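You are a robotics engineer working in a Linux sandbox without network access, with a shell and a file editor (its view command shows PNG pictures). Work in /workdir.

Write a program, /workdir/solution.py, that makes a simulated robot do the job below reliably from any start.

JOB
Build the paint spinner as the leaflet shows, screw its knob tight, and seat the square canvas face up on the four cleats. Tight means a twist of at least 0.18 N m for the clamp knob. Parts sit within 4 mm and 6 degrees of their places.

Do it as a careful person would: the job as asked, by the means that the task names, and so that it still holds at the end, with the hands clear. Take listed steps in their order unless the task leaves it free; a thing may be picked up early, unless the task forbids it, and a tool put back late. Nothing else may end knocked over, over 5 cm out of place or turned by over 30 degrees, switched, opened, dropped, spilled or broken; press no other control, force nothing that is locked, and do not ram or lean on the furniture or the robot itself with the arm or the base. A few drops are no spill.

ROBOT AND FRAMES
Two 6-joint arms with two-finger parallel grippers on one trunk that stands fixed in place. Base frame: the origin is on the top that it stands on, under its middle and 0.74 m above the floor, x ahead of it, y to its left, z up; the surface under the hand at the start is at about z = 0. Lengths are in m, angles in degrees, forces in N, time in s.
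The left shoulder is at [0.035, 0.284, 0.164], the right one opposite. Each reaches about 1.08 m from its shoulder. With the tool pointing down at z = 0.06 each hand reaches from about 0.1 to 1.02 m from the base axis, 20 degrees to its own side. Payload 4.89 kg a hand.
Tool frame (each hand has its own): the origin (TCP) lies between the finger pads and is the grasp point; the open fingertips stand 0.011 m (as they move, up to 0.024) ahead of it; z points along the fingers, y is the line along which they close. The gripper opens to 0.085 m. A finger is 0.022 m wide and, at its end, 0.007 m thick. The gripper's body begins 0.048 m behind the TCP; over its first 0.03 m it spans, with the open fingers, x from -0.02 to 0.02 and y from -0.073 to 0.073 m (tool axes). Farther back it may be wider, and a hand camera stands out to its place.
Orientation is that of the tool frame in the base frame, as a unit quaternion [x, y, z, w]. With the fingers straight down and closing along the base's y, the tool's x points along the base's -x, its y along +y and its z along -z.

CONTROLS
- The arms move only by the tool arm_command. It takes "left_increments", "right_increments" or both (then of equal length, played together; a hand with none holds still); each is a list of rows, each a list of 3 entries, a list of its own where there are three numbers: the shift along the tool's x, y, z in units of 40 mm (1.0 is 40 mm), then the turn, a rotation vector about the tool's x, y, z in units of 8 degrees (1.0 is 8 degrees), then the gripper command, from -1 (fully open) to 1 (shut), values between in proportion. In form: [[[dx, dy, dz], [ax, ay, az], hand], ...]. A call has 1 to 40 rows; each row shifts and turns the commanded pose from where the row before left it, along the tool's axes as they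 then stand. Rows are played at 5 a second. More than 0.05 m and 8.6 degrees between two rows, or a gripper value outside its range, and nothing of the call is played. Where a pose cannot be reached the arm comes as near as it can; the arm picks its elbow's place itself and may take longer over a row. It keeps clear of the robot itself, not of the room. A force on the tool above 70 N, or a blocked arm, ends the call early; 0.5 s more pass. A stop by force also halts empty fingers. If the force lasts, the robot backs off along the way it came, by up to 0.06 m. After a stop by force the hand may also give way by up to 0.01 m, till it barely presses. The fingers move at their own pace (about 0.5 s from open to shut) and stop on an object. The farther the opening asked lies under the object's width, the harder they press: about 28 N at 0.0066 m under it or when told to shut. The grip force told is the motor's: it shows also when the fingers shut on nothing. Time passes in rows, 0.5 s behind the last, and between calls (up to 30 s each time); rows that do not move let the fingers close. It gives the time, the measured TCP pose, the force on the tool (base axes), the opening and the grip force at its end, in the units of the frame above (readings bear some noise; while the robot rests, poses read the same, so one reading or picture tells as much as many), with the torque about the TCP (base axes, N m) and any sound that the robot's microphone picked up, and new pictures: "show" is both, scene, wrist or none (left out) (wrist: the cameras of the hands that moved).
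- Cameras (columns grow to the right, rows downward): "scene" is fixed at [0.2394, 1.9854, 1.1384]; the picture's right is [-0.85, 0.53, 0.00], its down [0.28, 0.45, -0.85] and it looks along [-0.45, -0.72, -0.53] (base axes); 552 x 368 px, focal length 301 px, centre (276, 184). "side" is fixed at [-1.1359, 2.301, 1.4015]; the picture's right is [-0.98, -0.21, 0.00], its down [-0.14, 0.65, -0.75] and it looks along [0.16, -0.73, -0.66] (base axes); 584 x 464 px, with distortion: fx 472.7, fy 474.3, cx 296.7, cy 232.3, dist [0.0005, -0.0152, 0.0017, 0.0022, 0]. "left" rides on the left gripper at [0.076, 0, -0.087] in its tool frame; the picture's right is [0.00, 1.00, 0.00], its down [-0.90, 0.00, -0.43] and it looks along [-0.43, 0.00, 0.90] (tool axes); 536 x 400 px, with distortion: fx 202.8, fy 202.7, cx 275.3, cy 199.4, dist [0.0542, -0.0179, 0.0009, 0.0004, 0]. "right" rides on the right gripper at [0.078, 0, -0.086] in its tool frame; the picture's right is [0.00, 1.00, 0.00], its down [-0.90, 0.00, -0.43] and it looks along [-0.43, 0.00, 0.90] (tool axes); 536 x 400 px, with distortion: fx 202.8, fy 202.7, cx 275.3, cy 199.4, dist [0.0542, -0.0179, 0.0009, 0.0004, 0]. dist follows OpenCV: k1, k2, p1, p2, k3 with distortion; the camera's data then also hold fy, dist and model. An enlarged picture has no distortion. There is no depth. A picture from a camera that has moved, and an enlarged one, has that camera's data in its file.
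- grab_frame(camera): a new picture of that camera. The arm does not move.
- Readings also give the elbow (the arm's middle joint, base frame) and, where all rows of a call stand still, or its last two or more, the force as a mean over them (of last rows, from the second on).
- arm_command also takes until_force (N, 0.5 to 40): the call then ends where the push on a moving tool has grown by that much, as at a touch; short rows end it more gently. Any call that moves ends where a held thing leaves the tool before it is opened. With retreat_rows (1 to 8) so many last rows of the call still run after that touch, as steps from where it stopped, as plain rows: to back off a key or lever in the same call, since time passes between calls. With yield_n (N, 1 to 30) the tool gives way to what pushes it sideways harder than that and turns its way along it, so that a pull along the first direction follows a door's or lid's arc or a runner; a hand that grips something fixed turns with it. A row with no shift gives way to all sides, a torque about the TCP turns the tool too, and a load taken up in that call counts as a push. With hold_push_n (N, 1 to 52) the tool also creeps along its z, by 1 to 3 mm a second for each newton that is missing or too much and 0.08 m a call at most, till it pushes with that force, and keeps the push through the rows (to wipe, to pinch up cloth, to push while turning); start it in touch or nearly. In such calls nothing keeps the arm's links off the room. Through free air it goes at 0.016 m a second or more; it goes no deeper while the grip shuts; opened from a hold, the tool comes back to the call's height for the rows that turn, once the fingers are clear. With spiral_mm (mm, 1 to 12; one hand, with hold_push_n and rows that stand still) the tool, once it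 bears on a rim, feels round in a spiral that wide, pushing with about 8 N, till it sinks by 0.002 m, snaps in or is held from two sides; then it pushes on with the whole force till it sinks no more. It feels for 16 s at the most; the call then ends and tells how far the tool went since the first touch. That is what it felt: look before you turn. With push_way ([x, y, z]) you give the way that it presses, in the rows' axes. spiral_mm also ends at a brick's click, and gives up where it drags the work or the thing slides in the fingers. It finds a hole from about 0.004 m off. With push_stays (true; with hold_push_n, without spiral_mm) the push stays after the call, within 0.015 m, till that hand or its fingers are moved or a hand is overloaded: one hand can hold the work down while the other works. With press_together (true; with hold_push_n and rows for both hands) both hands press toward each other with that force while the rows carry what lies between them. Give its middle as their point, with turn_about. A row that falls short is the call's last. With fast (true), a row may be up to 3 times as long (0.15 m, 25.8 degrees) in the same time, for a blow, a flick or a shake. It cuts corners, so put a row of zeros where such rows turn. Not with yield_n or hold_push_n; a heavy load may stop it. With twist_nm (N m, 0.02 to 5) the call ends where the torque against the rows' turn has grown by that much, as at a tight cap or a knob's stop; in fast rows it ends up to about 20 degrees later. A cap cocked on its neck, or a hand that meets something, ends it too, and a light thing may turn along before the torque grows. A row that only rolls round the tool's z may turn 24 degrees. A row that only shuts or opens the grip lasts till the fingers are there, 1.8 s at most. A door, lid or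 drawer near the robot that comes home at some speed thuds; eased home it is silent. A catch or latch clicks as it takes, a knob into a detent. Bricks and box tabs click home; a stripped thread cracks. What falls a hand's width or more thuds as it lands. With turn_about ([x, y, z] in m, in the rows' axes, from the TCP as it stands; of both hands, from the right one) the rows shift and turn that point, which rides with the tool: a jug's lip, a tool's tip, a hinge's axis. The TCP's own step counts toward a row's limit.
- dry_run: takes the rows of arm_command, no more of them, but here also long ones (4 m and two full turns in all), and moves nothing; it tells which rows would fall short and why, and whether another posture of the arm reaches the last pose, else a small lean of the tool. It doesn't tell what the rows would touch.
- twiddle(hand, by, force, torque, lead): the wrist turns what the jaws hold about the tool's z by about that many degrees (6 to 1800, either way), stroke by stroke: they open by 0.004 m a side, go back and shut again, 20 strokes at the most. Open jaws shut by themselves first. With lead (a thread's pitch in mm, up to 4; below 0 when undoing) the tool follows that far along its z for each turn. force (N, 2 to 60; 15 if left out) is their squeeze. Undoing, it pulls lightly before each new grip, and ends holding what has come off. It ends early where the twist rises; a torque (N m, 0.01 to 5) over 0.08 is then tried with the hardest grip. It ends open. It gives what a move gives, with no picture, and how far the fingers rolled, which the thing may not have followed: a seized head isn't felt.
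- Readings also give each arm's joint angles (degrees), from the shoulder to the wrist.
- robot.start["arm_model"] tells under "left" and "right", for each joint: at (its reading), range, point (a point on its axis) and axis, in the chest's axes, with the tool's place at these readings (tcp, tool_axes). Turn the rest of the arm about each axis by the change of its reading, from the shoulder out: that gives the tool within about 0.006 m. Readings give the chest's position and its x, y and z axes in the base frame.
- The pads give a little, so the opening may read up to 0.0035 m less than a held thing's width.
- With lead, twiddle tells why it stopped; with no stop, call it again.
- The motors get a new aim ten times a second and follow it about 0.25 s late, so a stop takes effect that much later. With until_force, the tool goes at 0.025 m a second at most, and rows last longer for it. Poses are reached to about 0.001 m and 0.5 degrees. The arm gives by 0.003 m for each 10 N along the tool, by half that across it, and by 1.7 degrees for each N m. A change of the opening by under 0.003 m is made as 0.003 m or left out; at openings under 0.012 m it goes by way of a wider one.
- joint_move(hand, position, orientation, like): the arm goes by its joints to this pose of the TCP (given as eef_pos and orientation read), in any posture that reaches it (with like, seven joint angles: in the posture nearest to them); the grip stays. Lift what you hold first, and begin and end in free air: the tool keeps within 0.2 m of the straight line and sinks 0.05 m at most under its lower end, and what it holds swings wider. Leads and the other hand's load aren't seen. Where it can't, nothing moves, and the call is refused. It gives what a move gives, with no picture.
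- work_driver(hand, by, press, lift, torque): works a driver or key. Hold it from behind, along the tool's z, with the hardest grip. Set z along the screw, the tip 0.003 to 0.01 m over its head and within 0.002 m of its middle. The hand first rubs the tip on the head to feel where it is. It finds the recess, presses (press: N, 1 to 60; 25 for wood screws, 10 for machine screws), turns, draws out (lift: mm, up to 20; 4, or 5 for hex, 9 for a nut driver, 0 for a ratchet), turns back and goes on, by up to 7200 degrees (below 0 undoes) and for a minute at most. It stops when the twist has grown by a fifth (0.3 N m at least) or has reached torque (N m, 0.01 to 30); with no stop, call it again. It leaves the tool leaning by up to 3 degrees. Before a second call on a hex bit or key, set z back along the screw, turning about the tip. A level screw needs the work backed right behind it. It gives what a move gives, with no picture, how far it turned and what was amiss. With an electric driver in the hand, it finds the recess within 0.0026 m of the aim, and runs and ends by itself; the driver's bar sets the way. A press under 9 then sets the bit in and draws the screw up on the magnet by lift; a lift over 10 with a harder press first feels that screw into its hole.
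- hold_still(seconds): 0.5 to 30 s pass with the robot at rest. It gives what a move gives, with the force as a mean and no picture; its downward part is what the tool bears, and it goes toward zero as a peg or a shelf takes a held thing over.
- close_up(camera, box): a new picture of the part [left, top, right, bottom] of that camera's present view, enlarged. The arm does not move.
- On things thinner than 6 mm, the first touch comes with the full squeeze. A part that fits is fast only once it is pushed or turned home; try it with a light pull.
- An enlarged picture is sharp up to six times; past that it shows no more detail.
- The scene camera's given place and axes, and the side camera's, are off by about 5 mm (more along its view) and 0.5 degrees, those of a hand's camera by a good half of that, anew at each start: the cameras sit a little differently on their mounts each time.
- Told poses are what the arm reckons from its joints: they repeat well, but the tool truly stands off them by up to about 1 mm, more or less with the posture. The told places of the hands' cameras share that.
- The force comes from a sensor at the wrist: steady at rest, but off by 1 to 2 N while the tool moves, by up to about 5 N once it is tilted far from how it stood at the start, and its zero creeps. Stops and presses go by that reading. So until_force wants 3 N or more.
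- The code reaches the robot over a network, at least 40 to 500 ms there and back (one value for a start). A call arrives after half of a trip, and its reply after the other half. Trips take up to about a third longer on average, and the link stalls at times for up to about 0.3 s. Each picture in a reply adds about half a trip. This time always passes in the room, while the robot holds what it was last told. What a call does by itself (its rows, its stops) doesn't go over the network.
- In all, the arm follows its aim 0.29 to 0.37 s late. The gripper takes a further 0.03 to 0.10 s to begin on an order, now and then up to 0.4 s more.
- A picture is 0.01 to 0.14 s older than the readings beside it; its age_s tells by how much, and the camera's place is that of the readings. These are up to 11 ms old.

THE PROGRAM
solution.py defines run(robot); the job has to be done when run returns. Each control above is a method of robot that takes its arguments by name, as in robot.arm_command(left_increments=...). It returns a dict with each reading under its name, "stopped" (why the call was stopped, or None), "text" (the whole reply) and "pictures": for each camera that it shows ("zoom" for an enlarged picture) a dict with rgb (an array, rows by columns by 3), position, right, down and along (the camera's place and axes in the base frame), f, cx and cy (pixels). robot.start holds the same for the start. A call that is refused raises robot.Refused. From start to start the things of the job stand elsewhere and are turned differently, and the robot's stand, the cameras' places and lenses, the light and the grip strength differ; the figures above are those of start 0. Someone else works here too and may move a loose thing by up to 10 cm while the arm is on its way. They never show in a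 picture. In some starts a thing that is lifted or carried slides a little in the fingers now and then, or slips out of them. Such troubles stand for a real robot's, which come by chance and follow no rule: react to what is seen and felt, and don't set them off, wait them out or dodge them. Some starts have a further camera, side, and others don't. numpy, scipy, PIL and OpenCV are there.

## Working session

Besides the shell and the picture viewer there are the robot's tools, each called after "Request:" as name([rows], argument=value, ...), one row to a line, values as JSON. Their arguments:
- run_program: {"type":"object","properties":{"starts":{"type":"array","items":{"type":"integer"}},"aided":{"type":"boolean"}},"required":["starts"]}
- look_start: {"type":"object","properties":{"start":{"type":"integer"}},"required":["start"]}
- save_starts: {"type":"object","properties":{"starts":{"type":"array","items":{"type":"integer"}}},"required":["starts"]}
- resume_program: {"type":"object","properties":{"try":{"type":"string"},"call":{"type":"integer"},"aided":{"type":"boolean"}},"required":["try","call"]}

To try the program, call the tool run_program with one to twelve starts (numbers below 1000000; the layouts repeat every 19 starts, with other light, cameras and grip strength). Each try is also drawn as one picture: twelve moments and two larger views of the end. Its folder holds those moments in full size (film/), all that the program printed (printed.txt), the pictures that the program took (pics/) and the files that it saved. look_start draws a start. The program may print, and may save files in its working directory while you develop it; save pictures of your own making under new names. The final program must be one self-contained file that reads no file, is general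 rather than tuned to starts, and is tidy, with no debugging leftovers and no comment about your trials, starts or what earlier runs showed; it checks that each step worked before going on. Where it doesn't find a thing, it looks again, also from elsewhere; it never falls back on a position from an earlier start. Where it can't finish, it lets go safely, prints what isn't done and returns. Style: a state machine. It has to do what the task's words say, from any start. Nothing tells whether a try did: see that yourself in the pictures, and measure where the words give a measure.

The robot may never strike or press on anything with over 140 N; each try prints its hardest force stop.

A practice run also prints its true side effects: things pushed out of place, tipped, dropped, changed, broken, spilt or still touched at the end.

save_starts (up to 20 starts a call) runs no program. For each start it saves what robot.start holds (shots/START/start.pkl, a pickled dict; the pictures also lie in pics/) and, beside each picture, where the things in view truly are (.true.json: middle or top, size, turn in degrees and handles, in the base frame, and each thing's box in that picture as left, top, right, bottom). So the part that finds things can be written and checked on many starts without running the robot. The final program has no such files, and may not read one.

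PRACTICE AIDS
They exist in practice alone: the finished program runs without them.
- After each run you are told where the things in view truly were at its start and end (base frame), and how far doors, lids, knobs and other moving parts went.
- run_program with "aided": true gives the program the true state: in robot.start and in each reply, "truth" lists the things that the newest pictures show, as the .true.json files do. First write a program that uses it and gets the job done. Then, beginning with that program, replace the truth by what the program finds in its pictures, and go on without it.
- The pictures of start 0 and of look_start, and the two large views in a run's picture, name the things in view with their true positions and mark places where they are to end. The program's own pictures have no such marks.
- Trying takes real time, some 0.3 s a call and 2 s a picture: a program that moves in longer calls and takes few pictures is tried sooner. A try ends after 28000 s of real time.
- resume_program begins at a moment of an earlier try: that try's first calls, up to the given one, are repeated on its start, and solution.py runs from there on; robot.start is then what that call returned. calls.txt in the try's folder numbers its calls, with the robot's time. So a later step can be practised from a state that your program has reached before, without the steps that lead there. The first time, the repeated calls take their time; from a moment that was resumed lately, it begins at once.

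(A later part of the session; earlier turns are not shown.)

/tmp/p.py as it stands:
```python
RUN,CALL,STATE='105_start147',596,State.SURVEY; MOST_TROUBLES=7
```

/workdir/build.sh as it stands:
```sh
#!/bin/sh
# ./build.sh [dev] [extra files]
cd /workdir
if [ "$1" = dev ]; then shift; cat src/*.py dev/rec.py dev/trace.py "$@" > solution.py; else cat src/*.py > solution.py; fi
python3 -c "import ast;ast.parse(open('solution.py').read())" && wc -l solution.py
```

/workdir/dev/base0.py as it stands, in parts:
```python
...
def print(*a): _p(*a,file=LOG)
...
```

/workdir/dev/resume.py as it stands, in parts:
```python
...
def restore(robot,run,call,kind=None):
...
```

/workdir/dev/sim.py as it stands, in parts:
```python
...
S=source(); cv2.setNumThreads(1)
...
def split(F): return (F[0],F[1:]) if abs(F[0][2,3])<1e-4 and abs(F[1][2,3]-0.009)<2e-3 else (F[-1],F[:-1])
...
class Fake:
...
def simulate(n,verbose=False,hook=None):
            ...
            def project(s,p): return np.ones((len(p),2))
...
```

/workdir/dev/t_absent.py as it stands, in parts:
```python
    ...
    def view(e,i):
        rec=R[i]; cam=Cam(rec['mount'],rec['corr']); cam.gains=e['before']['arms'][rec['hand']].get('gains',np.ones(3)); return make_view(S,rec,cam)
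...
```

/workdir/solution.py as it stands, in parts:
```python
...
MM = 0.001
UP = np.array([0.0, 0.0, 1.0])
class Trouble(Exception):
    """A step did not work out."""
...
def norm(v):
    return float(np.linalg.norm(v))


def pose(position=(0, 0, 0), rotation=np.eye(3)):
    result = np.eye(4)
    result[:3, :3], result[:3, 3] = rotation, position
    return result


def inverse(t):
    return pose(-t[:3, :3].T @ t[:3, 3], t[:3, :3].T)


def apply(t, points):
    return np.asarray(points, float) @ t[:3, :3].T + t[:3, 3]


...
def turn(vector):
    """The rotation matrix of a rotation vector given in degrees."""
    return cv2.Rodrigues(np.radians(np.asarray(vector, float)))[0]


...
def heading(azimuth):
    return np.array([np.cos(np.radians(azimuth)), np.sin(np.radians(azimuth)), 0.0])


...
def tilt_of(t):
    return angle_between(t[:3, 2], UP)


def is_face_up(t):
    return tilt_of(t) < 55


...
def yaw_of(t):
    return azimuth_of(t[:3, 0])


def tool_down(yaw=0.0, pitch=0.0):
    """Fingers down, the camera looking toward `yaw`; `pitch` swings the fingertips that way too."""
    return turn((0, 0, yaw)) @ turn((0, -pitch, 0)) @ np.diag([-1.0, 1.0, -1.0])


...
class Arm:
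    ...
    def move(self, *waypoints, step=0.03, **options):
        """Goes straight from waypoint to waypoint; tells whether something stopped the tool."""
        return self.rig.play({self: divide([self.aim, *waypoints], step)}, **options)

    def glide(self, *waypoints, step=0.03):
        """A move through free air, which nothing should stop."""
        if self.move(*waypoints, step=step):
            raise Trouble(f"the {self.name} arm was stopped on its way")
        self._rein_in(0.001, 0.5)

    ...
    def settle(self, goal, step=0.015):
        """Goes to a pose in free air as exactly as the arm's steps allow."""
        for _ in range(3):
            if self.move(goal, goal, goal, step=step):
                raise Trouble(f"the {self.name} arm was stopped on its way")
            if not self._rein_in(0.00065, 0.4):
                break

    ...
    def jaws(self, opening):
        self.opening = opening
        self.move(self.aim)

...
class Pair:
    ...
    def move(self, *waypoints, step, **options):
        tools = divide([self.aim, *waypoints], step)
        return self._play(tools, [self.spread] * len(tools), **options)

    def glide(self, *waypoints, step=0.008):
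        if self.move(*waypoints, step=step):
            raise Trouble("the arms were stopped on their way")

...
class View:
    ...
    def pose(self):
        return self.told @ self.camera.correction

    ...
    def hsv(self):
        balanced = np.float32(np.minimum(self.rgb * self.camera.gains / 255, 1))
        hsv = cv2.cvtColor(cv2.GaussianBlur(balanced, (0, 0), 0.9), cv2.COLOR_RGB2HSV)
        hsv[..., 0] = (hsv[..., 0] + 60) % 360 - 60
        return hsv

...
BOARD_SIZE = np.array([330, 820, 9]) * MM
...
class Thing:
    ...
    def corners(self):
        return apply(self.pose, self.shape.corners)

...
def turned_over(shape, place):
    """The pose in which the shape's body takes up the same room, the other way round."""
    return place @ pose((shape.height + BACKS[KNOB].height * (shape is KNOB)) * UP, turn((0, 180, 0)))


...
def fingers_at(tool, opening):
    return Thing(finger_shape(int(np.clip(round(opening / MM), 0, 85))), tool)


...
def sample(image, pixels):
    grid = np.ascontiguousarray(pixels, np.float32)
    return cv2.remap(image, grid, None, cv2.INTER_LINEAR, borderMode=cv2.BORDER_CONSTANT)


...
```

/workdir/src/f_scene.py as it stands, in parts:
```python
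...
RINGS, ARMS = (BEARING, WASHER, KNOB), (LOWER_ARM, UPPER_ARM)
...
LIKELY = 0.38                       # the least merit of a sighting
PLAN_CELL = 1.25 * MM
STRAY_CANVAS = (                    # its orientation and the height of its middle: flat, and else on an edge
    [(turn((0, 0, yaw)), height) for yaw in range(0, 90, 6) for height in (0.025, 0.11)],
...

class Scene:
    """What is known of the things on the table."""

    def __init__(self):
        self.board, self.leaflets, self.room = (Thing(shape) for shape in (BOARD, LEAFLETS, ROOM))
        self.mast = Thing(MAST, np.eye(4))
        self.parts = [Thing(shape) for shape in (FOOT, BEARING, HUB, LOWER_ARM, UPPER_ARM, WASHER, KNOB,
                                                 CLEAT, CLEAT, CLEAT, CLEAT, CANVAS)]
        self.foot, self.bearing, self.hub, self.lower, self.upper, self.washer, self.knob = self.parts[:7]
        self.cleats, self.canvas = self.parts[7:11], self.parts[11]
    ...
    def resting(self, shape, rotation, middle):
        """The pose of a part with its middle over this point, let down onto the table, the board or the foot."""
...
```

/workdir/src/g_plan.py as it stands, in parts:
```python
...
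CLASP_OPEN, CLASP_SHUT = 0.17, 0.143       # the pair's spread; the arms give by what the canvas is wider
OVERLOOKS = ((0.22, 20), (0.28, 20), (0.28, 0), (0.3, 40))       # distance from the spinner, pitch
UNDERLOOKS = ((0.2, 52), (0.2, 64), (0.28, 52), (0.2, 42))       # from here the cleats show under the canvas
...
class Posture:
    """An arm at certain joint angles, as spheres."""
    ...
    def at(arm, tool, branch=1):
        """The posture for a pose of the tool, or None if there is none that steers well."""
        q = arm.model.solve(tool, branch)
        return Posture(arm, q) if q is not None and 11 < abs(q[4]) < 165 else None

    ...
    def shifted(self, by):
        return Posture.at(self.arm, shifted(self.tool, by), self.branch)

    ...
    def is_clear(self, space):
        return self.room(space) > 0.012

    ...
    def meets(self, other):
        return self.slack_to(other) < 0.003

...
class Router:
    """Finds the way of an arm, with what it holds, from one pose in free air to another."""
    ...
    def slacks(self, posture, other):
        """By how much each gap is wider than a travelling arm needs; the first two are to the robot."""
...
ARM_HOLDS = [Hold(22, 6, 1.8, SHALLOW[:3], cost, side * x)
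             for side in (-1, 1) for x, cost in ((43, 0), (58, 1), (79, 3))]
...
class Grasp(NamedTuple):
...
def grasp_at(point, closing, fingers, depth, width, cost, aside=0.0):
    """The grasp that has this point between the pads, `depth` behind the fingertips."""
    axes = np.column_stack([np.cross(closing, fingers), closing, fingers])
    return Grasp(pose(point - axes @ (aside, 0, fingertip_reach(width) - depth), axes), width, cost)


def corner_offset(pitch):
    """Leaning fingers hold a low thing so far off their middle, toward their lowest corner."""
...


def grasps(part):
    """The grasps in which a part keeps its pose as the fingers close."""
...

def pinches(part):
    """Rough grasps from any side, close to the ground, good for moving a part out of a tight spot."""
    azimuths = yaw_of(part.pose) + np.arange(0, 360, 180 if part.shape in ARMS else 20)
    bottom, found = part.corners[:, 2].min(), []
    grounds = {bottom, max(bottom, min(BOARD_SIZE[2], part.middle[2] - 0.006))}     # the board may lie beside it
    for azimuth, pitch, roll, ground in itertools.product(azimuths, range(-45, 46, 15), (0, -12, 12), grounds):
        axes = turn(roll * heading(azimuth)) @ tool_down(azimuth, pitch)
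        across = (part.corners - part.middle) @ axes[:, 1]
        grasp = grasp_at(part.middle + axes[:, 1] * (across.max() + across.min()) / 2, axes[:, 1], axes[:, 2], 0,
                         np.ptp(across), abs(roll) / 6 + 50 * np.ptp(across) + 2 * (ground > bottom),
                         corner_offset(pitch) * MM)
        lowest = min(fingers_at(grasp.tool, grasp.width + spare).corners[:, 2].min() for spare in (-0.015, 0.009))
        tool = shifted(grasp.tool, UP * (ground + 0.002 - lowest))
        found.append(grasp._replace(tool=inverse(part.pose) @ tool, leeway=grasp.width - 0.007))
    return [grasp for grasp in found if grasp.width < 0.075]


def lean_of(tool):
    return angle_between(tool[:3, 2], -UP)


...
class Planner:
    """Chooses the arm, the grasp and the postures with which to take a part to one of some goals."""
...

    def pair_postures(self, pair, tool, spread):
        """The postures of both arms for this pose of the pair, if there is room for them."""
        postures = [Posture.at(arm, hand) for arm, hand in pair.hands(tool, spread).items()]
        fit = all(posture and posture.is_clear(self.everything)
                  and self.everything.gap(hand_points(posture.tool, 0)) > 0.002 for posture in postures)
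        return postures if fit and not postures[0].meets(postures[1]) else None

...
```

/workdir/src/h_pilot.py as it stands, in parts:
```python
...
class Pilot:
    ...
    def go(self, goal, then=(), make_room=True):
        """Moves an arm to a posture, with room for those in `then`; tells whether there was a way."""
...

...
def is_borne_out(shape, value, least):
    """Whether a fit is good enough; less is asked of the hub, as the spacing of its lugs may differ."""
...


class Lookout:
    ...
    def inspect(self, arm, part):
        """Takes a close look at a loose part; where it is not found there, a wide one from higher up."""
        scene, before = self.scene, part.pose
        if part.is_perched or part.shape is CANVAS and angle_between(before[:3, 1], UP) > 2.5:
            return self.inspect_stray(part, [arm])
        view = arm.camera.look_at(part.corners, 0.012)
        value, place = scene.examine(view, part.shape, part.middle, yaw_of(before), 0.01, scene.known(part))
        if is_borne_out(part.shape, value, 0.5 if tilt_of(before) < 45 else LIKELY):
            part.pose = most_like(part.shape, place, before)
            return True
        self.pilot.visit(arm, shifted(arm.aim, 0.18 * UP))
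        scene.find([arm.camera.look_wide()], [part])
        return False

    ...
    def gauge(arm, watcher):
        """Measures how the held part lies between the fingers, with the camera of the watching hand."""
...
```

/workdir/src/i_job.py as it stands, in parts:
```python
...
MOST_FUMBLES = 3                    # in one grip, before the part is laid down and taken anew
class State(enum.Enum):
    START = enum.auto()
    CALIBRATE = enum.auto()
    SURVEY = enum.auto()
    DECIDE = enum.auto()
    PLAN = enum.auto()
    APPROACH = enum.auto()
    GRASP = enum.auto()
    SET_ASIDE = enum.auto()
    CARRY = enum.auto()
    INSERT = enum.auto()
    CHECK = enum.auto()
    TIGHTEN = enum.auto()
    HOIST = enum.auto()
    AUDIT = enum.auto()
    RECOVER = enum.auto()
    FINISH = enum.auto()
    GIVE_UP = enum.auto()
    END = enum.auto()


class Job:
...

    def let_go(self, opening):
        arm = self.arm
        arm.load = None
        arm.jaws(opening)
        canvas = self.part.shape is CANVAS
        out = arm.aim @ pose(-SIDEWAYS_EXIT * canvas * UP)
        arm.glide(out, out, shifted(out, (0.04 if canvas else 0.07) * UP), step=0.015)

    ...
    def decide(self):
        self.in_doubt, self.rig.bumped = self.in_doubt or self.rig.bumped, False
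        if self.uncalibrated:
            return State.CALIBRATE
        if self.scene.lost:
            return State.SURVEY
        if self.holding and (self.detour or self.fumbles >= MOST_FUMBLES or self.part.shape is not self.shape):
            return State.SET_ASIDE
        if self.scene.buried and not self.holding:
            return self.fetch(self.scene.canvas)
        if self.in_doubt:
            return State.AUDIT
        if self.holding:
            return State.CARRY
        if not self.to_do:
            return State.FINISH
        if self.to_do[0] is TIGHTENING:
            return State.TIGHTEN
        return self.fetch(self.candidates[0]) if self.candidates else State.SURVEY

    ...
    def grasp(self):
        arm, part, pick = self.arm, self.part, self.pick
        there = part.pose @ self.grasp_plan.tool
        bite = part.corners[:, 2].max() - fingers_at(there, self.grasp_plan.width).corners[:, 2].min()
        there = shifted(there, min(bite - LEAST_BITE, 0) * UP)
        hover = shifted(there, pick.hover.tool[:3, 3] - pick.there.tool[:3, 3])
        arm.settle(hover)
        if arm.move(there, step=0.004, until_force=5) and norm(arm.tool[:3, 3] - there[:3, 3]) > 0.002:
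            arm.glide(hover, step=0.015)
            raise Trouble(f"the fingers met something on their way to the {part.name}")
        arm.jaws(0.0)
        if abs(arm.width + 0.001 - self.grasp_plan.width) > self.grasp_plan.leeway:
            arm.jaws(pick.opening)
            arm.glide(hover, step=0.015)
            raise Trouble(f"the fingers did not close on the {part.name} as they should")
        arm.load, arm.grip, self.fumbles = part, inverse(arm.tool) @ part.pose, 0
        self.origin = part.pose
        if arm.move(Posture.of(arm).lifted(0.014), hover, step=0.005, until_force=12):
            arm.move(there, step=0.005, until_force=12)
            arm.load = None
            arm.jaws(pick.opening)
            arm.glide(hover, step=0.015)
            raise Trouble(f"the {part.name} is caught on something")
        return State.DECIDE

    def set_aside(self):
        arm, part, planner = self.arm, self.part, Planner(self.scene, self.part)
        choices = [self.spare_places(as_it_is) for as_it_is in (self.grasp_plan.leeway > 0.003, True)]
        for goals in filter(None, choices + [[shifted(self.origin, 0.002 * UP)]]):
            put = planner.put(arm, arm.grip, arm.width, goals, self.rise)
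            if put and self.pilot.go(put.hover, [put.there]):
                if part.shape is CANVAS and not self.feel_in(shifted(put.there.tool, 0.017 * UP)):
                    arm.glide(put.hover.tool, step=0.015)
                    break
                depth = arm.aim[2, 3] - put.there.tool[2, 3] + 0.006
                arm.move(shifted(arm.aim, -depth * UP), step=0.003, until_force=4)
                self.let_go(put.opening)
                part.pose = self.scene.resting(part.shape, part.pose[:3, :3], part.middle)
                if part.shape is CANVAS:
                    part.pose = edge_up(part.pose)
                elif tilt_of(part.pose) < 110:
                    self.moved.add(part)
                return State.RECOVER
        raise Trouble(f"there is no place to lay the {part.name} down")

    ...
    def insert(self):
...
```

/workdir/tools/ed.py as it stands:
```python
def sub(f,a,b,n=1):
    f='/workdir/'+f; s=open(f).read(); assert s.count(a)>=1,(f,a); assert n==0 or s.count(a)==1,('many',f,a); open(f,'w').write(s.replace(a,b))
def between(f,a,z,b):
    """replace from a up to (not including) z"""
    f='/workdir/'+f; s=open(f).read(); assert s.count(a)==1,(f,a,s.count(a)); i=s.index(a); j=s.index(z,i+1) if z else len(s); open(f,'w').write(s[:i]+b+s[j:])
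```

```bash
cd /workdir && export OMP_NUM_THREADS=1 OPENBLAS_NUM_THREADS=1 && cat > /tmp/e1.py <<'EOF'
from ed import *
# notch check
sub('src/f_scene.py','''class Scene:
    """What is known''','''def notch_shows(view, place):
    """Whether an arm that lies flat has its notch up; the notch's far wall is darker than the top beside it."""
    far = (-np.sign(apply(inverse(place), view.eye)[0]), 1, 1)
    wall, top = (sample(view.hsv[..., 2], view.project(apply(place, far * patch))[None]).mean()
                 for patch in (NOTCH_WALL, BESIDE_NOTCH))
    return wall < 0.86 * top


class Scene:
    """What is known''')
sub('src/f_scene.py','''STRAY_CANVAS = (''','''NOTCH_WALL = np.array(list(itertools.product([11.5], (-8, -6, 6, 8), (7.5, 9, 10.5)))) * MM
BESIDE_NOTCH = np.array(list(itertools.product((14, 16, 18), (-8, -6, 6, 8), [12]))) * MM
STRAY_CANVAS = (''')
sub('src/h_pilot.py','''        if is_borne_out(part.shape, value, 0.5 if tilt_of(before) < 45 else LIKELY):
            part.pose''','''        if is_borne_out(part.shape, value, 0.5 if tilt_of(before) < 45 else LIKELY):
            fallen_flat = part.shape in scene.astray.intersection(ARMS) and is_face_up(place)
            if fallen_flat and notch_shows(view, place) != (part is scene.lower):
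                place = turned_over(part.shape, place)
            part.pose''')
# pinches along an arm
between('src/g_plan.py','def pinches(part):','def lean_of(tool):','''def pinches(part):
    """Rough grasps from any side, close to the ground, good for moving a part out of a tight spot."""
    azimuths = yaw_of(part.pose) + np.arange(0, 360, 180 if part.shape in ARMS else 20)
    alongs = [hold.along * MM for hold in ARM_HOLDS if hold.cost < 2] if part.shape in ARMS else [0]
    bottom, found = part.corners[:, 2].min(), []
    grounds = {bottom, max(bottom, min(BOARD_SIZE[2], part.middle[2] - 0.006))}     # the board may lie beside it
    for azimuth, pitch, roll, along in itertools.product(azimuths, range(-45, 46, 15), (0, -12, 12), alongs):
        axes = turn(roll * heading(azimuth)) @ tool_down(azimuth, pitch)
        across = (part.corners - part.middle) @ axes[:, 1]
        middle = part.middle + along * part.pose[:3, 0] + axes[:, 1] * (across.max() + across.min()) / 2
        grasp = grasp_at(middle, axes[:, 1], axes[:, 2], 0, np.ptp(across), abs(roll) / 6 + 50 * np.ptp(across),
                         corner_offset(pitch) * MM)
        lowest = min(fingers_at(grasp.tool, grasp.width + spare).corners[:, 2].min() for spare in (-0.015, 0.009))
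        found += [Grasp(inverse(part.pose) @ shifted(grasp.tool, UP * (ground + 0.002 - lowest)), grasp.width,
                        grasp.cost + 2 * (ground > bottom), grasp.width - 0.007) for ground in grounds]
    return [grasp for grasp in found if grasp.width < 0.075]


''')
sub('src/g_plan.py','''    def pair_postures(self, pair, tool, spread):''','''    def meetings(self, giver):
        """Ways to pass on an arm of the cross in free air, the best first: the giver's posture, the other hand's
        grasp, and the posture from which that comes in."""
        held, options = inverse(giver.grip), []
        routers = [Router(self.scene, arm) for arm in (giver, giver.other)]
        choice = [grasp for grasp in grasps(self.part) if abs(grasp.tool[0, 3] - held[0, 3]) > 0.08 and grasp.cost < 1]
        for middle, rotation in itertools.product(MEETING_PLACES, Rotation.random(200, random_state=0).as_matrix()):
            tool = pose(middle, rotation) @ held
            offer = [Posture.at(giver, tool), Posture.at(giver, tool @ DRAWN_BACK)]
            for grasp in choice if all(offer) else ():
                tool = pose(middle, rotation) @ grasp.tool
                taking = [Posture.at(giver.other, tool), Posture.at(giver.other, tool @ DRAWN_BACK)]
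                if all(taking):
                    options.append((grasp.cost + sum(p.strain for p in offer + taking), offer, grasp, taking))
        for _, offer, grasp, taking in sorted(options, key=first):
            ends = zip(routers, (offer[0], taking[1]), (taking[1], offer[0]))
            if (all(min(router.slacks(posture, other)) > 0 for router, posture, other in ends)
                    and all(p.is_clear(self.everything) and p.base_slack > 0 for p in offer + taking)
                    and not offer[0].meets(taking[0]) and not offer[1].meets(taking[0])):
                yield offer[0], grasp, taking[1]

    def pair_postures(self, pair, tool, spread):''')
sub('src/g_plan.py','''OVERLOOKS = (''','''MEETING_PLACES = [(x, y, 0.33) for x in (0.3, 0.42) for y in (-0.12, 0, 0.12)]      # of the hands, to pass a part on
DRAWN_BACK = pose(-0.08 * UP)
OVERLOOKS = (''')
# job
sub('src/i_job.py','''    SET_ASIDE = enum.auto()
''','''    HAND_OVER = enum.auto()
    SET_ASIDE = enum.auto()
''')
sub('src/i_job.py','''        if self.holding and (self.detour or self.fumbles''','''        if self.holding and self.part.shape in ARMS and self.arm.grip[2, 2] > -0.5 and self.fumbles < MOST_FUMBLES:
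            return State.HAND_OVER
        if self.holding and (self.detour or self.fumbles''')
between('src/i_job.py','''        arm.settle(hover)
        if arm.move(there, step=0.004, until_force=5)''','''        self.origin = part.pose''','''        self.take(arm, there, hover, self.grasp_plan)
''')
sub('src/i_job.py','''    def let_go(self, opening):''','''    def take(self, arm, there, hover, grasp):
        """Comes in from `hover` and shuts the fingers on the part."""
        part, opening = self.part, arm.opening
        arm.settle(hover)
        if arm.move(there, step=0.004, until_force=5) and norm(arm.tool[:3, 3] - there[:3, 3]) > 0.002:
            arm.glide(hover, step=0.015)
            raise Trouble(f"the fingers met something on their way to the {part.name}")
        arm.jaws(0.0)
        if abs(arm.width + 0.001 - grasp.width) > grasp.leeway:
            arm.jaws(opening)
            arm.glide(hover, step=0.015)
            raise Trouble(f"the fingers did not close on the {part.name} as they should")
        arm.load, arm.grip, self.fumbles = part, inverse(arm.tool) @ part.pose, 0

    def let_go(self, opening):''')
sub('src/i_job.py','''    def set_aside(self):''','''    def hand_over(self):
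        """Passes an arm of the cross that has been picked up wrong way up to the other hand, which takes its top."""
        giver, taker = self.arm, self.arm.other
        taker.jaws(0.05)
        for offer, grasp, hover in itertools.islice(Planner(self.scene, self.part).meetings(giver), 6):
            if self.pilot.go(offer, ()) and self.pilot.go(hover, make_room=False):
                break
        else:
            raise Trouble("there is no room for the hands to meet")
        self.lookout.gauge(giver, giver)
        there = self.part.pose @ grasp.tool
        self.take(taker, there, there @ DRAWN_BACK, grasp)
        giver.load, self.arm, self.grasp_plan, self.detour = None, taker, grasp, False
        giver.jaws(0.05)
        giver.glide(giver.aim @ DRAWN_BACK, step=0.015)
        return State.DECIDE

    def set_aside(self):''')
sub('src/i_job.py','self.pilot.go(offer, ())','self.pilot.go(offer)')
EOF
PYTHONPATH=tools python3 /tmp/e1.py && ./build.sh && awk 'length>120' solution.py; sed -n '/def grasp(self)/,/def hand_over/p' src/i_job.py; cat dev/t_gap.py; cat dev/sim.py | head -120
```

```text
2778 solution.py
    def grasp(self):
        arm, part, pick = self.arm, self.part, self.pick
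        there = part.pose @ self.grasp_plan.tool
        bite = part.corners[:, 2].max() - fingers_at(there, self.grasp_plan.width).corners[:, 2].min()
        there = shifted(there, min(bite - LEAST_BITE, 0) * UP)
        hover = shifted(there, pick.hover.tool[:3, 3] - pick.there.tool[:3, 3])
        self.take(arm, there, hover, self.grasp_plan)
        self.origin = part.pose
        if arm.move(Posture.of(arm).lifted(0.014), hover, step=0.005, until_force=12):
            arm.move(there, step=0.005, until_force=12)
            arm.load = None
            arm.jaws(pick.opening)
            arm.glide(hover, step=0.015)
            raise Trouble(f"the {part.name} is caught on something")
        return State.DECIDE

    def hand_over(self):
import sys,time; sys.path.insert(0,'/workdir/dev')
from show import *
S=source(); run='105_147'; E=events(rundir(run))
e=[e for e in E if e['kind']=='SURVEY' and e['call']==596][0]
class R0: start=pickle.load(open(rundir(run)+'/start.pkl','rb'))
def lying(m,az,tilt):
    Q=S.turn((0,0,az))@S.turn((0,tilt,0)); return S.pose(np.array(m)-Q@S.CLEAT.middle,Q)
def trial(T):
    job=S.Job(R0); sc=scene_of(S,e['before']); job.scene=sc; job.pilot.scene=sc; job.pilot.choose_parks(job.rig.arms)
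    job.done={S.LEAFLET[k] for k in e['done']}; c=[c for c in sc.cleats if c not in sc.seats][0]; c.pose=T(sc); t=time.process_time()
    try: job.plan(); return '%s %s cost %.1f+%.1f lean %d/%d w %d cpu %.0f'%(job.arm.name,'detour' if job.detour else '',job.pick.cost,job.put.cost,S.lean_of(job.pick.there.tool),S.lean_of(job.put.there.tool),job.grasp_plan.width*1e3,time.process_time()-t)
    except S.Trouble as x: return str(x)
if __name__=='__main__':
    print('cross',trial(lambda sc: lying((.3413,.0406,.0985),85,79)))
    for az in range(0,360,30):
        print('gap',az,trial(lambda sc: lying((.5236,-.0194,.018),az,100)))
"""Offline kinematic run of the state machine with perfect perception. python3 dev/sim.py 0-18 | 100-140 [-v]"""
import sys,time,traceback; sys.path.insert(0,'/workdir/dev')
from show import *
from scipy.spatial.transform import Rotation
S=source(); cv2.setNumThreads(1)
FOUND=pickle.load(open('/workdir/dev/found.pkl','rb'))
def set_board(sc,B): sc.board.pose=sc.leaflets.pose=B; sc.room.pose=S.upright(B[:3,3])
def split(F): return (F[0],F[1:]) if abs(F[0][2,3])<1e-4 and abs(F[1][2,3]-0.009)<2e-3 else (F[-1],F[:-1])
def layout(n):
    if n<19: return split(FOUND[n])
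    rng=np.random.default_rng(n); sc=S.Scene(); B=S.upright((rng.uniform(.30,.356),rng.uniform(-.07,.066),0),rng.normal(0,.5)); set_board(sc,B)
    sc.canvas.pose=B@S.RACK
    bases=[S.Thing(S.Shape('b',bulk=[S.lathe([(78,0),(78,100)])]),S.pose((.06,y,0))) for y in(-.42,.42)]
    pegs=S.Thing(S.Shape('p',bulk=S.BOARD.solids[1:]),B)
    for k,p in enumerate(sc.parts[:11]):
        for t in range(500):
            b,P=split(FOUND[rng.integers(19)]); j=rng.integers(7,11) if k>=7 else k
            m=S.apply(B@S.inverse(b)@P[j],p.shape.middle)+np.r_[rng.normal(0,.025,2),0]*(p is not sc.washer)
            Q=S.turn((0,0,90+rng.normal(0,10) if 'arm' in p.name else rng.uniform(0,360)))
            if k>=7 and rng.random()<.09: Q=Q@S.turn((0,80,0))
            off=sc.off_board(m)
            if p is sc.hub and -.006<off<.045 and rng.random()<.6: Q=Q@S.turn((0,60,0))@S.turn((0,0,rng.uniform(0,90)))
            elif p.shape in(S.BEARING,S.KNOB) and 0<off<.013: Q=S.turn((0,-17,0))
            elif p is sc.hub and -.002<off<.016 or k>=7 and abs(off)<.005: continue
            p.pose=sc.resting(p.shape,Q,m); sk=S.apply(p.pose,p.shape.skin)
            if p is sc.washer or S.Space(sc.known(p)+bases+[pegs,sc.mast,sc.leaflets]).gap(sk)>.008 and S.norm((m-S.apply(B,S.WASHER_STAND))[:2])>.045: break
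    return B,[p.pose for p in sc.parts]
class Fake:
    class Refused(Exception): pass
    def __init__(s,n):
        s.start=pickle.load(open('/workdir/shots/%d/start.pkl'%(n%19),'rb')); s.r=dict(s.start); s.hits={}; s.n=0; s.state=''
    def bind(s,job): s.job=job; s.aim={a.name:a.tool for a in job.rig.arms}
    def put(s,a,T,q):
        s.r[a.name+'_eef_pos']=T[:3,3].copy(); s.r[a.name+'_orientation']=Rotation.from_matrix(T[:3,:3]).as_quat(); s.r[a.name+'_joint angles']=np.insert(q,2,0); s.aim[a.name]=T
        job=s.job; p=S.Posture(a,q); H=S.hand_points(T,s.r[a.name+'_width']); L=np.vstack([p.inner[10:],p.outer])
        g={'hand':s.space.gap(H),'link':s.space.gap(L[:,:3],L[:,3]),'arm':S.sphere_gap(p.spheres,S.Posture(a.other,a.other.joints).spheres)-.015,
           'self':S.sphere_gap(np.vstack([p.outer[9:],p.hand]),p.inner[:21])-.02}
        if a.load and s.state=='carry': g['load']=s.space.gap(S.apply(T@a.grip,a.load.shape.skin))
        for k,v in g.items():
            key=(s.state,job.to_do[0].shape.name if job.to_do else '',k)
            if v<-.0006 and key[::2]!=('set_aside','hand'): s.hits[key]=min(s.hits.get(key,0),round(v*1e3))
    def reply(s,text='',stopped=None):
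        s.n+=1; s.r['time_s']+=0.8; return dict(s.r,text=text,stopped=stopped)
    def arm_command(s,left_increments=None,right_increments=None,**k):
        a=s.job.rig.arms[left_increments is None]; T=s.aim[a.name]; q=a.joints; s.space=S.Space(s.job.scene.obstacles(s.job.part,a.load))
        for d,w,g in left_increments or right_increments:
            assert S.norm(d)*.04<=.0501 and S.norm(w)*8<=8.6
            T=T@S.pose(np.array(d)*.04,S.turn(np.array(w)*8)); q2=a.model.solve(T,1 if q[4]>0 else -1,0.0); s.r['time_s']+=.2
            if q2 is None or np.abs(q2-q).max()>60: return s.reply('out of reach')
            q=q2; o=(1-g)/2*.085; s.r[a.name+'_width']=o if o>.002 or s.state not in('grasp',) and not a.load else s.job.grasp_plan.width; s.put(a,T,q)
        return s.reply()
    def joint_move(s,hand,position,orientation,like):
        a=getattr(s.job.rig,hand); s.space=S.Space(s.job.scene.obstacles(s.job.part)); s.state in('carry','finish','audit','hoist','set_aside') or s.hits.update({(s.state,'','joint_move'):0})
        s.put(a,S.pose(position,Rotation.from_quat(orientation).as_matrix()),np.array(like)[list(S.JOINTS)]); return s.reply()
    def hold_still(s,seconds): return s.reply()
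    def twiddle(s,**k): return s.reply('','torque asked for')
def simulate(n,verbose=False,hook=None):
    B,P=layout(n); robot=Fake(n); job=S.Job(robot); robot.bind(job); sc=job.scene; out=[]; t0=time.process_time(); true=dict(zip(sc.parts,P))
    S.print=lambda *a: out.append((job.to_do[0].shape.name+' ' if job.to_do else '')+' '.join(map(str,a)))
    for a in job.rig.arms: a.camera.look_wide=lambda: None; a.camera.balance=lambda v: None
    sc.find_board=lambda v: set_board(sc,B)
    def find(v,wanted):
        for p in wanted: p.pose=true[p]
    sc.find=find; L=job.lookout
    def calibrate(arm):
        tip=S.apply(sc.foot.pose,S.SPINDLE_TIP.middle); ok=0
        for yaw,offset in S.SPINDLE_VIEWS:
            R=S.tool_down(yaw-45*arm.model.side); ok+=job.pilot.visit(arm,S.pose(tip-R@offset*1e-3,R))
        if ok<5: out.append('calib only %d'%ok)
        sc.place_spinner(S.pose(sc.foot.pose[:3,3]))
    def inspect(arm,part):
        eye=(arm.tool@arm.camera.mount)[:3,3]; o=S.Posture(arm.other,arm.other.joints)
        if any(t.hides([part.middle],eye) for t in sc.known(part)+[sc.mast] if t.distance([part.middle])[0]>.009) or S.sphere_gap(np.c_[np.linspace(eye,part.middle,20),np.zeros(20)],np.vstack([o.spheres,S.Posture(arm,arm.joints).inner]))<0: out.append('hidden '+part.name)
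        return True
    L.calibrate=calibrate; L.inspect=inspect; L.gauge=lambda *a: None; L.locate=lambda *a: None; L.find_hole=lambda a,g: g; L.is_seated=lambda *a: True
    mc=L.missing_cleats; lose=['-u' in sys.argv]
    def missing():
        seen=[]
        class V:
            def mask(s,c): seen.append(1); return np.ones((4,4),np.uint8)
            def project(s,p): return np.ones((len(p),2))
        for a in job.rig.arms: a.camera.look_at=lambda *a: V()
        n0=robot.r['time_s']; mc()
        if len(seen)<4 or robot.r['time_s']-n0>45: out.append('under saw %d in %d s'%(len(seen),robot.r['time_s']-n0))
        if lose[0]: lose[0]=False; sc.cleats[0].pose=None; true[sc.cleats[0]]=P[7]; gone.append(sc.seats[sc.cleats[0]]); return [sc.cleats[0]]
        return []
    gone=[]
    def seated(arm,part,seat):
        if robot.state=='check': gone[:]=[g for g in gone if g is not seat]
        return not any(g is seat for g in gone)
    L.missing_cleats=missing; L.is_seated=seated
    def wrap(name):
        f=getattr(job,name)
        def g():
            robot.state=name; t=time.process_time()
            if hook: hook(job,name)
            try: r=f()
            finally:
                for p in sc.known(): true[p]=p.pose
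            if name=='plan' and r is S.State.APPROACH:
                if job.put.there.branch<0: out.append("flip")
                if job.detour: out.append(('pinch ' if job.grasp_plan.leeway>.004 else 'detour ')+job.part.name)
                if verbose: print('plan',job.part.name,(job.part.middle*1e3).round(),job.arm.name,'cost %.1f+%.1f lean %d/%d w %d'%(job.pick.cost,job.put.cost,S.lean_of(job.pick.there.tool),S.lean_of(job.put.there.tool),job.grasp_plan.width*1e3),job.pick.there.q.round(),job.put.there.q.round(),'cpu %.1f t %d'%(time.process_time()-t,robot.r['time_s']))
            return r
        setattr(job,name,g)
    for st in S.State:
        if st is not S.State.END: wrap(st.name.lower())
    S.MOST_TROUBLES=4
    try: job.run()
    except KeyboardInterrupt: return job
    except Exception: out.append(traceback.format_exc())
    done=not job.to_do; msgs=[m for m in dict.fromkeys(out) if 'is built' not in m and 'Not done' not in m]
    return '%d %s t%d cpu%d %s %s'%(n,'ok' if done else 'FAIL',robot.r['time_s'],time.process_time()-t0,['%s%s'%(m,' x%d'%out.count(m) if out.count(m)>1 else '') for m in msgs] or '',' '.join('%s:%s'%('/'.join(k),v) for k,v in robot.hits.items()))
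if __name__=='__main__':
    from multiprocessing import Pool
    N=[]
    for a in sys.argv[1].split(','): N+=list(range(int(a.split('-')[0]),int(a.split('-')[-1])+1))
    if '-v' in sys.argv:
        for n in N: print(simulate(n,True))
    else:
```

```bash
cd /workdir && export OMP_NUM_THREADS=1 OPENBLAS_NUM_THREADS=1 && PYTHONPATH=tools python3 - <<'EOF'
from ed import *
sub('dev/sim.py',"s.r[a.name+'_width']=o if o>.002 or s.state not in('grasp',) and not a.load else s.job.grasp_plan.width;","s.r[a.name+'_width']=o if o>.002 or s.state not in('grasp','hand_over') and not a.load else a.width if a.load else .022 if s.state=='hand_over' else s.job.grasp_plan.width;")
sub('dev/sim.py',"if a.load and s.state=='carry':","if a.load and s.state in('carry','hand_over'):")
EOF
cat > dev/t_over.py <<'EOF'
import sys; sys.path.insert(0,'/workdir/dev')
from sim import *
def trial(n):
    k=3+n%2; roll=(180,90,180,-90)[n//2%4]; st={'t':0}
    def hook(job,name):
        p=job.scene.parts[k]
        if name=='plan' and job.shape is p.shape and 'f' not in st:
            st['f']=1; p.pose=job.scene.resting(p.shape,p.pose[:3,:3]@S.turn((roll,0,0)),p.middle)
        if name=='hand_over': st['t0']=time.process_time(),job.rig.readings['time_s']; st['n']=st.get('n',0)+1
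        if name=='decide' and 't0' in st: st['t']='cpu %.1f t %.0f'%(time.process_time()-st['t0'][0],job.rig.readings['time_s']-st.pop('t0')[1])
        if name=='plan' and job.shape is S.WASHER: job.done=set(S.LEAFLET); job.plan=lambda: S.State.FINISH; raise S.Trouble('end')
    r=simulate(n,False,hook); return '%s | part %d roll %d n %s %s'%(r,k,roll,st.get('n'),st['t'])
if __name__=='__main__':
    from multiprocessing import Pool
    a,b=map(int,sys.argv[1].split('-'))
    for r in Pool(2).imap(trial,range(a,b+1)): print(r,flush=True)
EOF
time python3 dev/t_over.py 0-18
```

```text
0 ok t227 cpu5 ['pinch lower arm', 'PLAN: end']  | part 3 roll 180 n 1 cpu 2.9 t 24
1 ok t219 cpu5 ['pinch upper arm', 'PLAN: end']  | part 4 roll 180 n 1 cpu 3.1 t 27
2 FAIL t206 cpu21 ['pinch lower arm x2', 'lower arm HAND_OVER: there is no room for the hands to meet x4']  | part 3 roll 90 n 4 cpu 4.7 t 2
3 FAIL t238 cpu21 ['pinch upper arm x2', 'upper arm HAND_OVER: there is no room for the hands to meet x4']  | part 4 roll 90 n 4 cpu 4.6 t 2
4 ok t237 cpu6 ['pinch lower arm', 'PLAN: end']  | part 3 roll 180 n 1 cpu 2.9 t 23
5 ok t240 cpu5 ['pinch upper arm', 'PLAN: end']  | part 4 roll 180 n 1 cpu 3.2 t 28
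6 FAIL t215 cpu21 ['pinch lower arm x2', 'lower arm HAND_OVER: there is no room for the hands to meet x4']  | part 3 roll -90 n 4 cpu 4.7 t 2
7 FAIL t228 cpu20 ['pinch upper arm x2', 'upper arm HAND_OVER: there is no room for the hands to meet x4']  | part 4 roll -90 n 4 cpu 4.2 t 2
8 ok t235 cpu7 ['pinch lower arm', 'PLAN: end']  | part 3 roll 180 n 1 cpu 3.1 t 29
9 ok t243 cpu5 ['pinch upper arm', 'PLAN: end']  | part 4 roll 180 n 1 cpu 2.8 t 32
10 FAIL t199 cpu19 ['pinch lower arm x2', 'lower arm HAND_OVER: there is no room for the hands to meet x4']  | part 3 roll 90 n 4 cpu 4.2 t 2
11 FAIL t247 cpu21 ['pinch upper arm x2', 'upper arm HAND_OVER: there is no room for the hands to meet x4']  | part 4 roll 90 n 4 cpu 4.2 t 2
12 ok t231 cpu5 ['pinch lower arm', 'PLAN: end']  | part 3 roll 180 n 1 cpu 2.8 t 25
13 ok t224 cpu5 ['pinch upper arm', 'PLAN: end']  | part 4 roll 180 n 1 cpu 2.6 t 24
14 ok t252 cpu5 ['pinch lower arm', 'PLAN: end']  | part 3 roll -90 n 1 cpu 2.6 t 31
15 ok t223 cpu5 ['pinch upper arm', 'PLAN: end']  | part 4 roll -90 n 1 cpu 2.6 t 18
16 ok t242 cpu11 ['pinch lower arm', 'PLAN: end']  | part 3 roll 180 n 1 cpu 2.9 t 26
17 ok t232 cpu7 ['pinch upper arm', 'PLAN: end']  | part 4 roll 180 n 1 cpu 2.7 t 23
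18 FAIL t203 cpu19 ['pinch lower arm x2', 'lower arm HAND_OVER: there is no room for the hands to meet x4']  | part 3 roll 90 n 4 cpu 4.1 t 2
real	2m0.805s
user	3m41.299s
sys	0m0.204s
```

```bash
cd /workdir && export OMP_NUM_THREADS=1 OPENBLAS_NUM_THREADS=1 && PYTHONPATH=tools python3 - <<'EOF'
from ed import *
sub('src/g_plan.py',"> 0.08 and grasp.cost < 1]","> 0.08 and grasp.cost < 2]")
EOF
./build.sh && time python3 dev/t_over.py 0-11
```

```text
2778 solution.py
0 ok t227 cpu8 ['pinch lower arm', 'PLAN: end']  | part 3 roll 180 n 1 cpu 5.9 t 24
1 ok t219 cpu8 ['pinch upper arm', 'PLAN: end']  | part 4 roll 180 n 1 cpu 6.1 t 27
2 ok t226 cpu8 ['pinch lower arm', 'PLAN: end']  | part 3 roll 90 n 1 cpu 6.3 t 20
3 ok t231 cpu8 ['pinch upper arm', 'PLAN: end']  | part 4 roll 90 n 1 cpu 6.1 t 20
4 ok t236 cpu9 ['pinch lower arm', 'PLAN: end']  | part 3 roll 180 n 1 cpu 5.8 t 23
5 ok t239 cpu8 ['pinch upper arm', 'PLAN: end']  | part 4 roll 180 n 1 cpu 6.0 t 27
6 ok t231 cpu9 ['pinch lower arm', 'PLAN: end']  | part 3 roll -90 n 1 cpu 6.2 t 18
7 ok t224 cpu8 ['pinch upper arm', 'PLAN: end']  | part 4 roll -90 n 1 cpu 6.2 t 24
8 ok t233 cpu10 ['pinch lower arm', 'PLAN: end']  | part 3 roll 180 n 1 cpu 6.4 t 25
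9 ok t244 cpu8 ['pinch upper arm', 'PLAN: end']  | part 4 roll 180 n 1 cpu 6.0 t 34
10 ok t222 cpu8 ['pinch lower arm', 'PLAN: end']  | part 3 roll 90 n 1 cpu 6.1 t 20
11 ok t235 cpu9 ['pinch upper arm', 'PLAN: end']  | part 4 roll 90 n 1 cpu 6.3 t 20
real	0m55.692s
user	1m47.839s
sys	0m0.201s
```

```bash
cd /workdir && cat > dev/x_go2.py <<'EOF'
def run(robot):
    job=restore(robot,RUN,CALL); job.troubles[0]=1; job.in_doubt=STATE is State.AUDIT; job.start=lambda: STATE; job.run()
EOF
echo "RUN,CALL,STATE='110_start189',199,State.SURVEY; MOST_TROUBLES=6" > /tmp/p.py; ./build.sh dev dev/resume.py /tmp/p.py dev/x_go2.py; grep -n "SURVEY\|slipped" runs/110_start189/log.txt | head
```

```text
2892 solution.py
5:SURVEY bearing #47 t75 cpu4
55:TROUBLE carry the lower arm slipped out of the fingers
61:SURVEY lower arm #107 t204 cpu24
90:TROUBLE carry the upper arm slipped out of the fingers
96:SURVEY upper arm #166 t301 cpu34
108:TROUBLE carry the upper arm slipped out of the fingers
114:SURVEY upper arm #199 t359 cpu40
```

Request:
resume_program(try="110_start189", call=199)

```text
start 189: the program ran to its end; ended at 1086 s after 298 calls; force stops 0; side effects: none; picture: runs/111_start189/film.png
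truly, at the start (base frame, m): spinner foot middle [0.321, -0.091, 0.037], turned 13.0 degrees; thrust bearing middle [0.135, 0.046, 0.005], turned 169.0 degrees; spinner hub middle [0.26, 0.135, 0.039], turned -27.0 degrees; lower arm middle [0.32, 0.297, 0.015], turned -126.0 degrees; upper arm middle [0.449, 0.286, 0.015], turned 101.0 degrees; brass washer middle [0.245, -0.215, 0.019], turned -90.0 degrees; canvas cleat middle [0.482, -0.088, 0.033], turned -36.0 degrees; canvas cleat middle [0.432, -0.394, 0.033], turned -89.0 degrees; canvas cleat middle [0.485, -0.349, 0.033], turned 27.0 degrees; canvas cleat middle [0.385, -0.421, 0.033], turned -61.0 degrees; square canvas middle [0.44, -0.285, 0.085], turned -90.0 degrees; clamp knob middle [0.098, -0.104, 0.008], turned -114.0 degrees; spinner leaflet middle [0.63, -0.035, 0.133], turned -90.0 degrees; mailer leaflet middle [0.624, 0.485, 0.133], turned -90.0 degrees; spinner board middle [0.355, -0.035, 0.017], turned -90.0 degrees
truly, at the end (base frame, m): spinner foot middle [0.321, -0.091, 0.037], turned 13.0 degrees; spinner hub middle [0.321, -0.091, 0.073], turned -63.0 degrees; lower arm middle [0.321, -0.091, 0.081], turned -63.0 degrees; upper arm middle [0.321, -0.091, 0.081], turned -152.0 degrees; canvas cleat middle [0.382, -0.058, 0.1], turned 67.0 degrees; canvas cleat middle [0.353, -0.152, 0.1], turned -153.0 degrees; canvas cleat middle [0.523, -0.06, 0.024], turned -13.0 degrees; canvas cleat middle [0.29, -0.029, 0.1], turned -15.0 degrees; square canvas middle [0.44, -0.285, 0.085], turned -90.0 degrees; clamp knob middle [0.322, -0.091, 0.099], turned 172.0 degrees
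APPROACH: the upper arm lies otherwise than it seemed to
CARRY: the cleat slipped out of the fingers
APPROACH: the cleat is not where it was
APPROACH: the cleat is not where it was
APPROACH: the cleat is not where it was
APPROACH: the cleat is not where it was
APPROACH: the cleat is not where it was
APPROACH: the cleat is not where it was
APPROACH: the cleat is not where it was
Not done: put in a cleat; seat the canvas
```

```bash
cd /workdir && export OMP_NUM_THREADS=1 OPENBLAS_NUM_THREADS=1; grep -n "HAND_OVER" -A8 runs/111_start189/log.txt | head -30; awk '/slipped/{f=1} f' runs/111_start189/log.txt | head -60
```

```text
17:HAND_OVER upper arm #231 t411 cpu7
18-    gauge v10 sh 0.79  upper arm [418.1 114.6 333.3] t54 y14 d [-2.   0.3  0.5] r [ 0.1  0.3 -0.3] w 21.9
19-  #240 arm_com right {'until_force': 5} [0.458, 0.1087, 0.3584] F [-1.4, -1.4, 0.4] w 0.0504  
20-CARRY upper arm #243 t447 cpu13
21-    gauge v11 sh 0.75  upper arm [418.1 115.  334.2] t55 y14 d [-0.2  1.2 -0.5] r [-0.1  0.1  0.3] w 21.9
22-INSERT upper arm #245 t450 cpu13
23-    locate v12 sh 0.62  hub [319.6 -89.9  72.8] t0 y115 
24-    gauge v13 sh 0.77  upper arm [320.1 -89.8 150.1] t0 y26 d [ 0.2 -0.2 -0.6] r [-0.   0.4  0. ] w 21.9
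25-  #251 arm_com right {'until_force': 9, 'yield_n': 1.5} [0.3601, -0.0709, 0.1028] F [-0.3, -0.1, 6.2] w 0.0219  
TROUBLE carry the cleat slipped out of the fingers
RECOVER cleat #326 t757 cpu20
  #327 hold_st right {'seconds': 1.0} [0.4655, -0.2091, 0.2512] F [0.1, -1.6, -0.5] w 0.0  
AUDIT cleat #327 t759 cpu20
    locate v33 sh 0.65  hub [320.1 -89.4  72.8] t0 y118 
    is_seated v34 sh 0.12 False cleat None 
    is_seated v35 sh 0.12 False cleat None 
    is_seated v36 sh 0.08 False cleat None 
    is_seated v37 sh 0.11 False cleat None 
PLAN cleat #333 t765 cpu20
    plan left  cost 0.2+0.0 lean 0/0 w 27 [  39.   32.   93.  125.   90. -132.] [ 43.  17. 104. 121.  90. -25.]
APPROACH cleat #333 t765 cpu20
    inspect v38 sh 0.87 True cleat [481.4 -85.8  33. ] t0 y1 
GRASP cleat #337 t778 cpu21
  #340 arm_com left {'until_force': 5} [0.4813, -0.0856, 0.0586] F [-0.1, 0.4, 0.6] w 0.0447  
  #342 arm_com left {'until_force': 12} [0.481, -0.0855, 0.1105] F [-0.1, -0.1, 0.1] w 0.0264  
CARRY cleat #342 t788 cpu21
    gauge v39 sh 0.85  cleat [481.3 -84.6  85.4] t2 y1 d [ 0.3 -1.1 -0.6] r [-1.1 -0.3 -0. ] w 26.4
INSERT cleat #344 t793 cpu21
    locate v40 sh 0.72  hub [320.5 -89.9  72.8] t0 y118 
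    gauge v41 sh 0.81  cleat [381.  -56.1 132.8] t1 y104 d [0.5 0.1 1.9] r [ 0.7  0.3 -0. ] w 26.4
    hole v42 sh 0.83 [380.5 -57.3  78.6] moved [-0.6 -0.2] out [0.88 0.48]
      feel [382.6 -57.2 141.1] [-0.2  -0.16  0.28]
      feel [382.5 -57.3 140. ] [-0.4  -0.14  0.36]
      feel [382.5 -57.2 138.8] [-0.39 -0.08  0.54]
      feel [382.5 -57.2 138.9] [-0.35 -0.07  0.6 ]
      feel [382.5 -57.4 137.2] [-0.37 -0.34  0.2 ]
      feel [382.6 -57.2 136. ] [-0.31 -0.16  0.23]
      feel [382.5 -57.3 135.2] [-0.66 -0.42  0.7 ]
      feel [382.2 -57.2 134.2] [-0.77 -0.51  0.65]
      feel [382.4 -57.2 133.2] [-0.44 -0.41  0.59]
      feel [382.2 -57.3 132.1] [-0.32 -0.16  0.44]
      feel [382.3 -57.5 131.3] [-0.18 -0.24  0.4 ]
      feel [382.3 -57.3 130.2] [-0.08 -0.33  0.52]
      feel [382.2 -57.3 129.1] [ 0.13 -0.22  0.61]
CHECK cleat #364 t822 cpu21
    locate v43 sh 0.69  hub [320.6 -89.7  72.8] t0 y118 
    is_seated v44 sh 0.84 True cleat [381.1 -57.2  99.8] t0 y28 
PLAN cleat #366 t822 cpu22
    plan right  cost 0.3+0.0 lean 0/0 w 27 [-24. -10. 146. 136.  90. -13.] [ 43.   1. 123. 124.  90.  11.]
APPROACH cleat #366 t822 cpu22
    inspect v45 sh 0.87 True cleat [ 385.5 -419.8   33. ] t0 y-0 
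GRASP cleat #370 t834 cpu22
  #373 arm_com right {'until_force': 5} [0.3862, -0.4198, 0.0589] F [-0.4, 0.1, -0.4] w 0.0447  
  #375 arm_com right {'until_force': 12} [0.3863, -0.4197, 0.1104] F [-0.3, 0.3, -1.1] w 0.0267  
CARRY cleat #375 t844 cpu22
    gauge v46 sh 0.90  cleat [ 385.8 -419.2   84.4] t1 y-0 d [-0.2  0.4 -0.1] r [ 0.3  0.3 -0. ] w 26.7
INSERT cleat #377 t850 cpu23
    locate v47 sh 0.71  hub [320.9 -90.   72.8] t0 y117 
    gauge v48 sh 0.91  cleat [286.8 -28.9 134. ] t0 y43 d [ 0.4  0.2 -0. ] r [ 0.   0.1 -0. ] w 26.4
    hole v49 sh 0.79 [289.  -28.   78.6] moved [-0.4  0.6] out [-0.46  0.89]
      feel [290.  -28.  140.1] [-0.45  0.11 -0.45]
      feel [289.8 -28.  139.2] [-0.37 -0.4  -0.45]
      feel [289.8 -28.1 138.2] [ 0.04 -0.31 -0.57]
      feel [290.  -27.9 137.1] [-0.01 -0.28 -0.75]
      feel [289.9 -28.1 136. ] [-0.16 -0.25 -0.86]
      feel [290.  -27.9 134.9] [-0.08 -0.44 -0.61]
      feel [290.2 -28.1 134. ] [-0.24 -0.07 -0.46]
      feel [290.4 -28.  132.9] [-0.16 -0.1  -0.42]
      feel [290.4 -28.  132.9] [-0.09 -0.17 -0.41]
```

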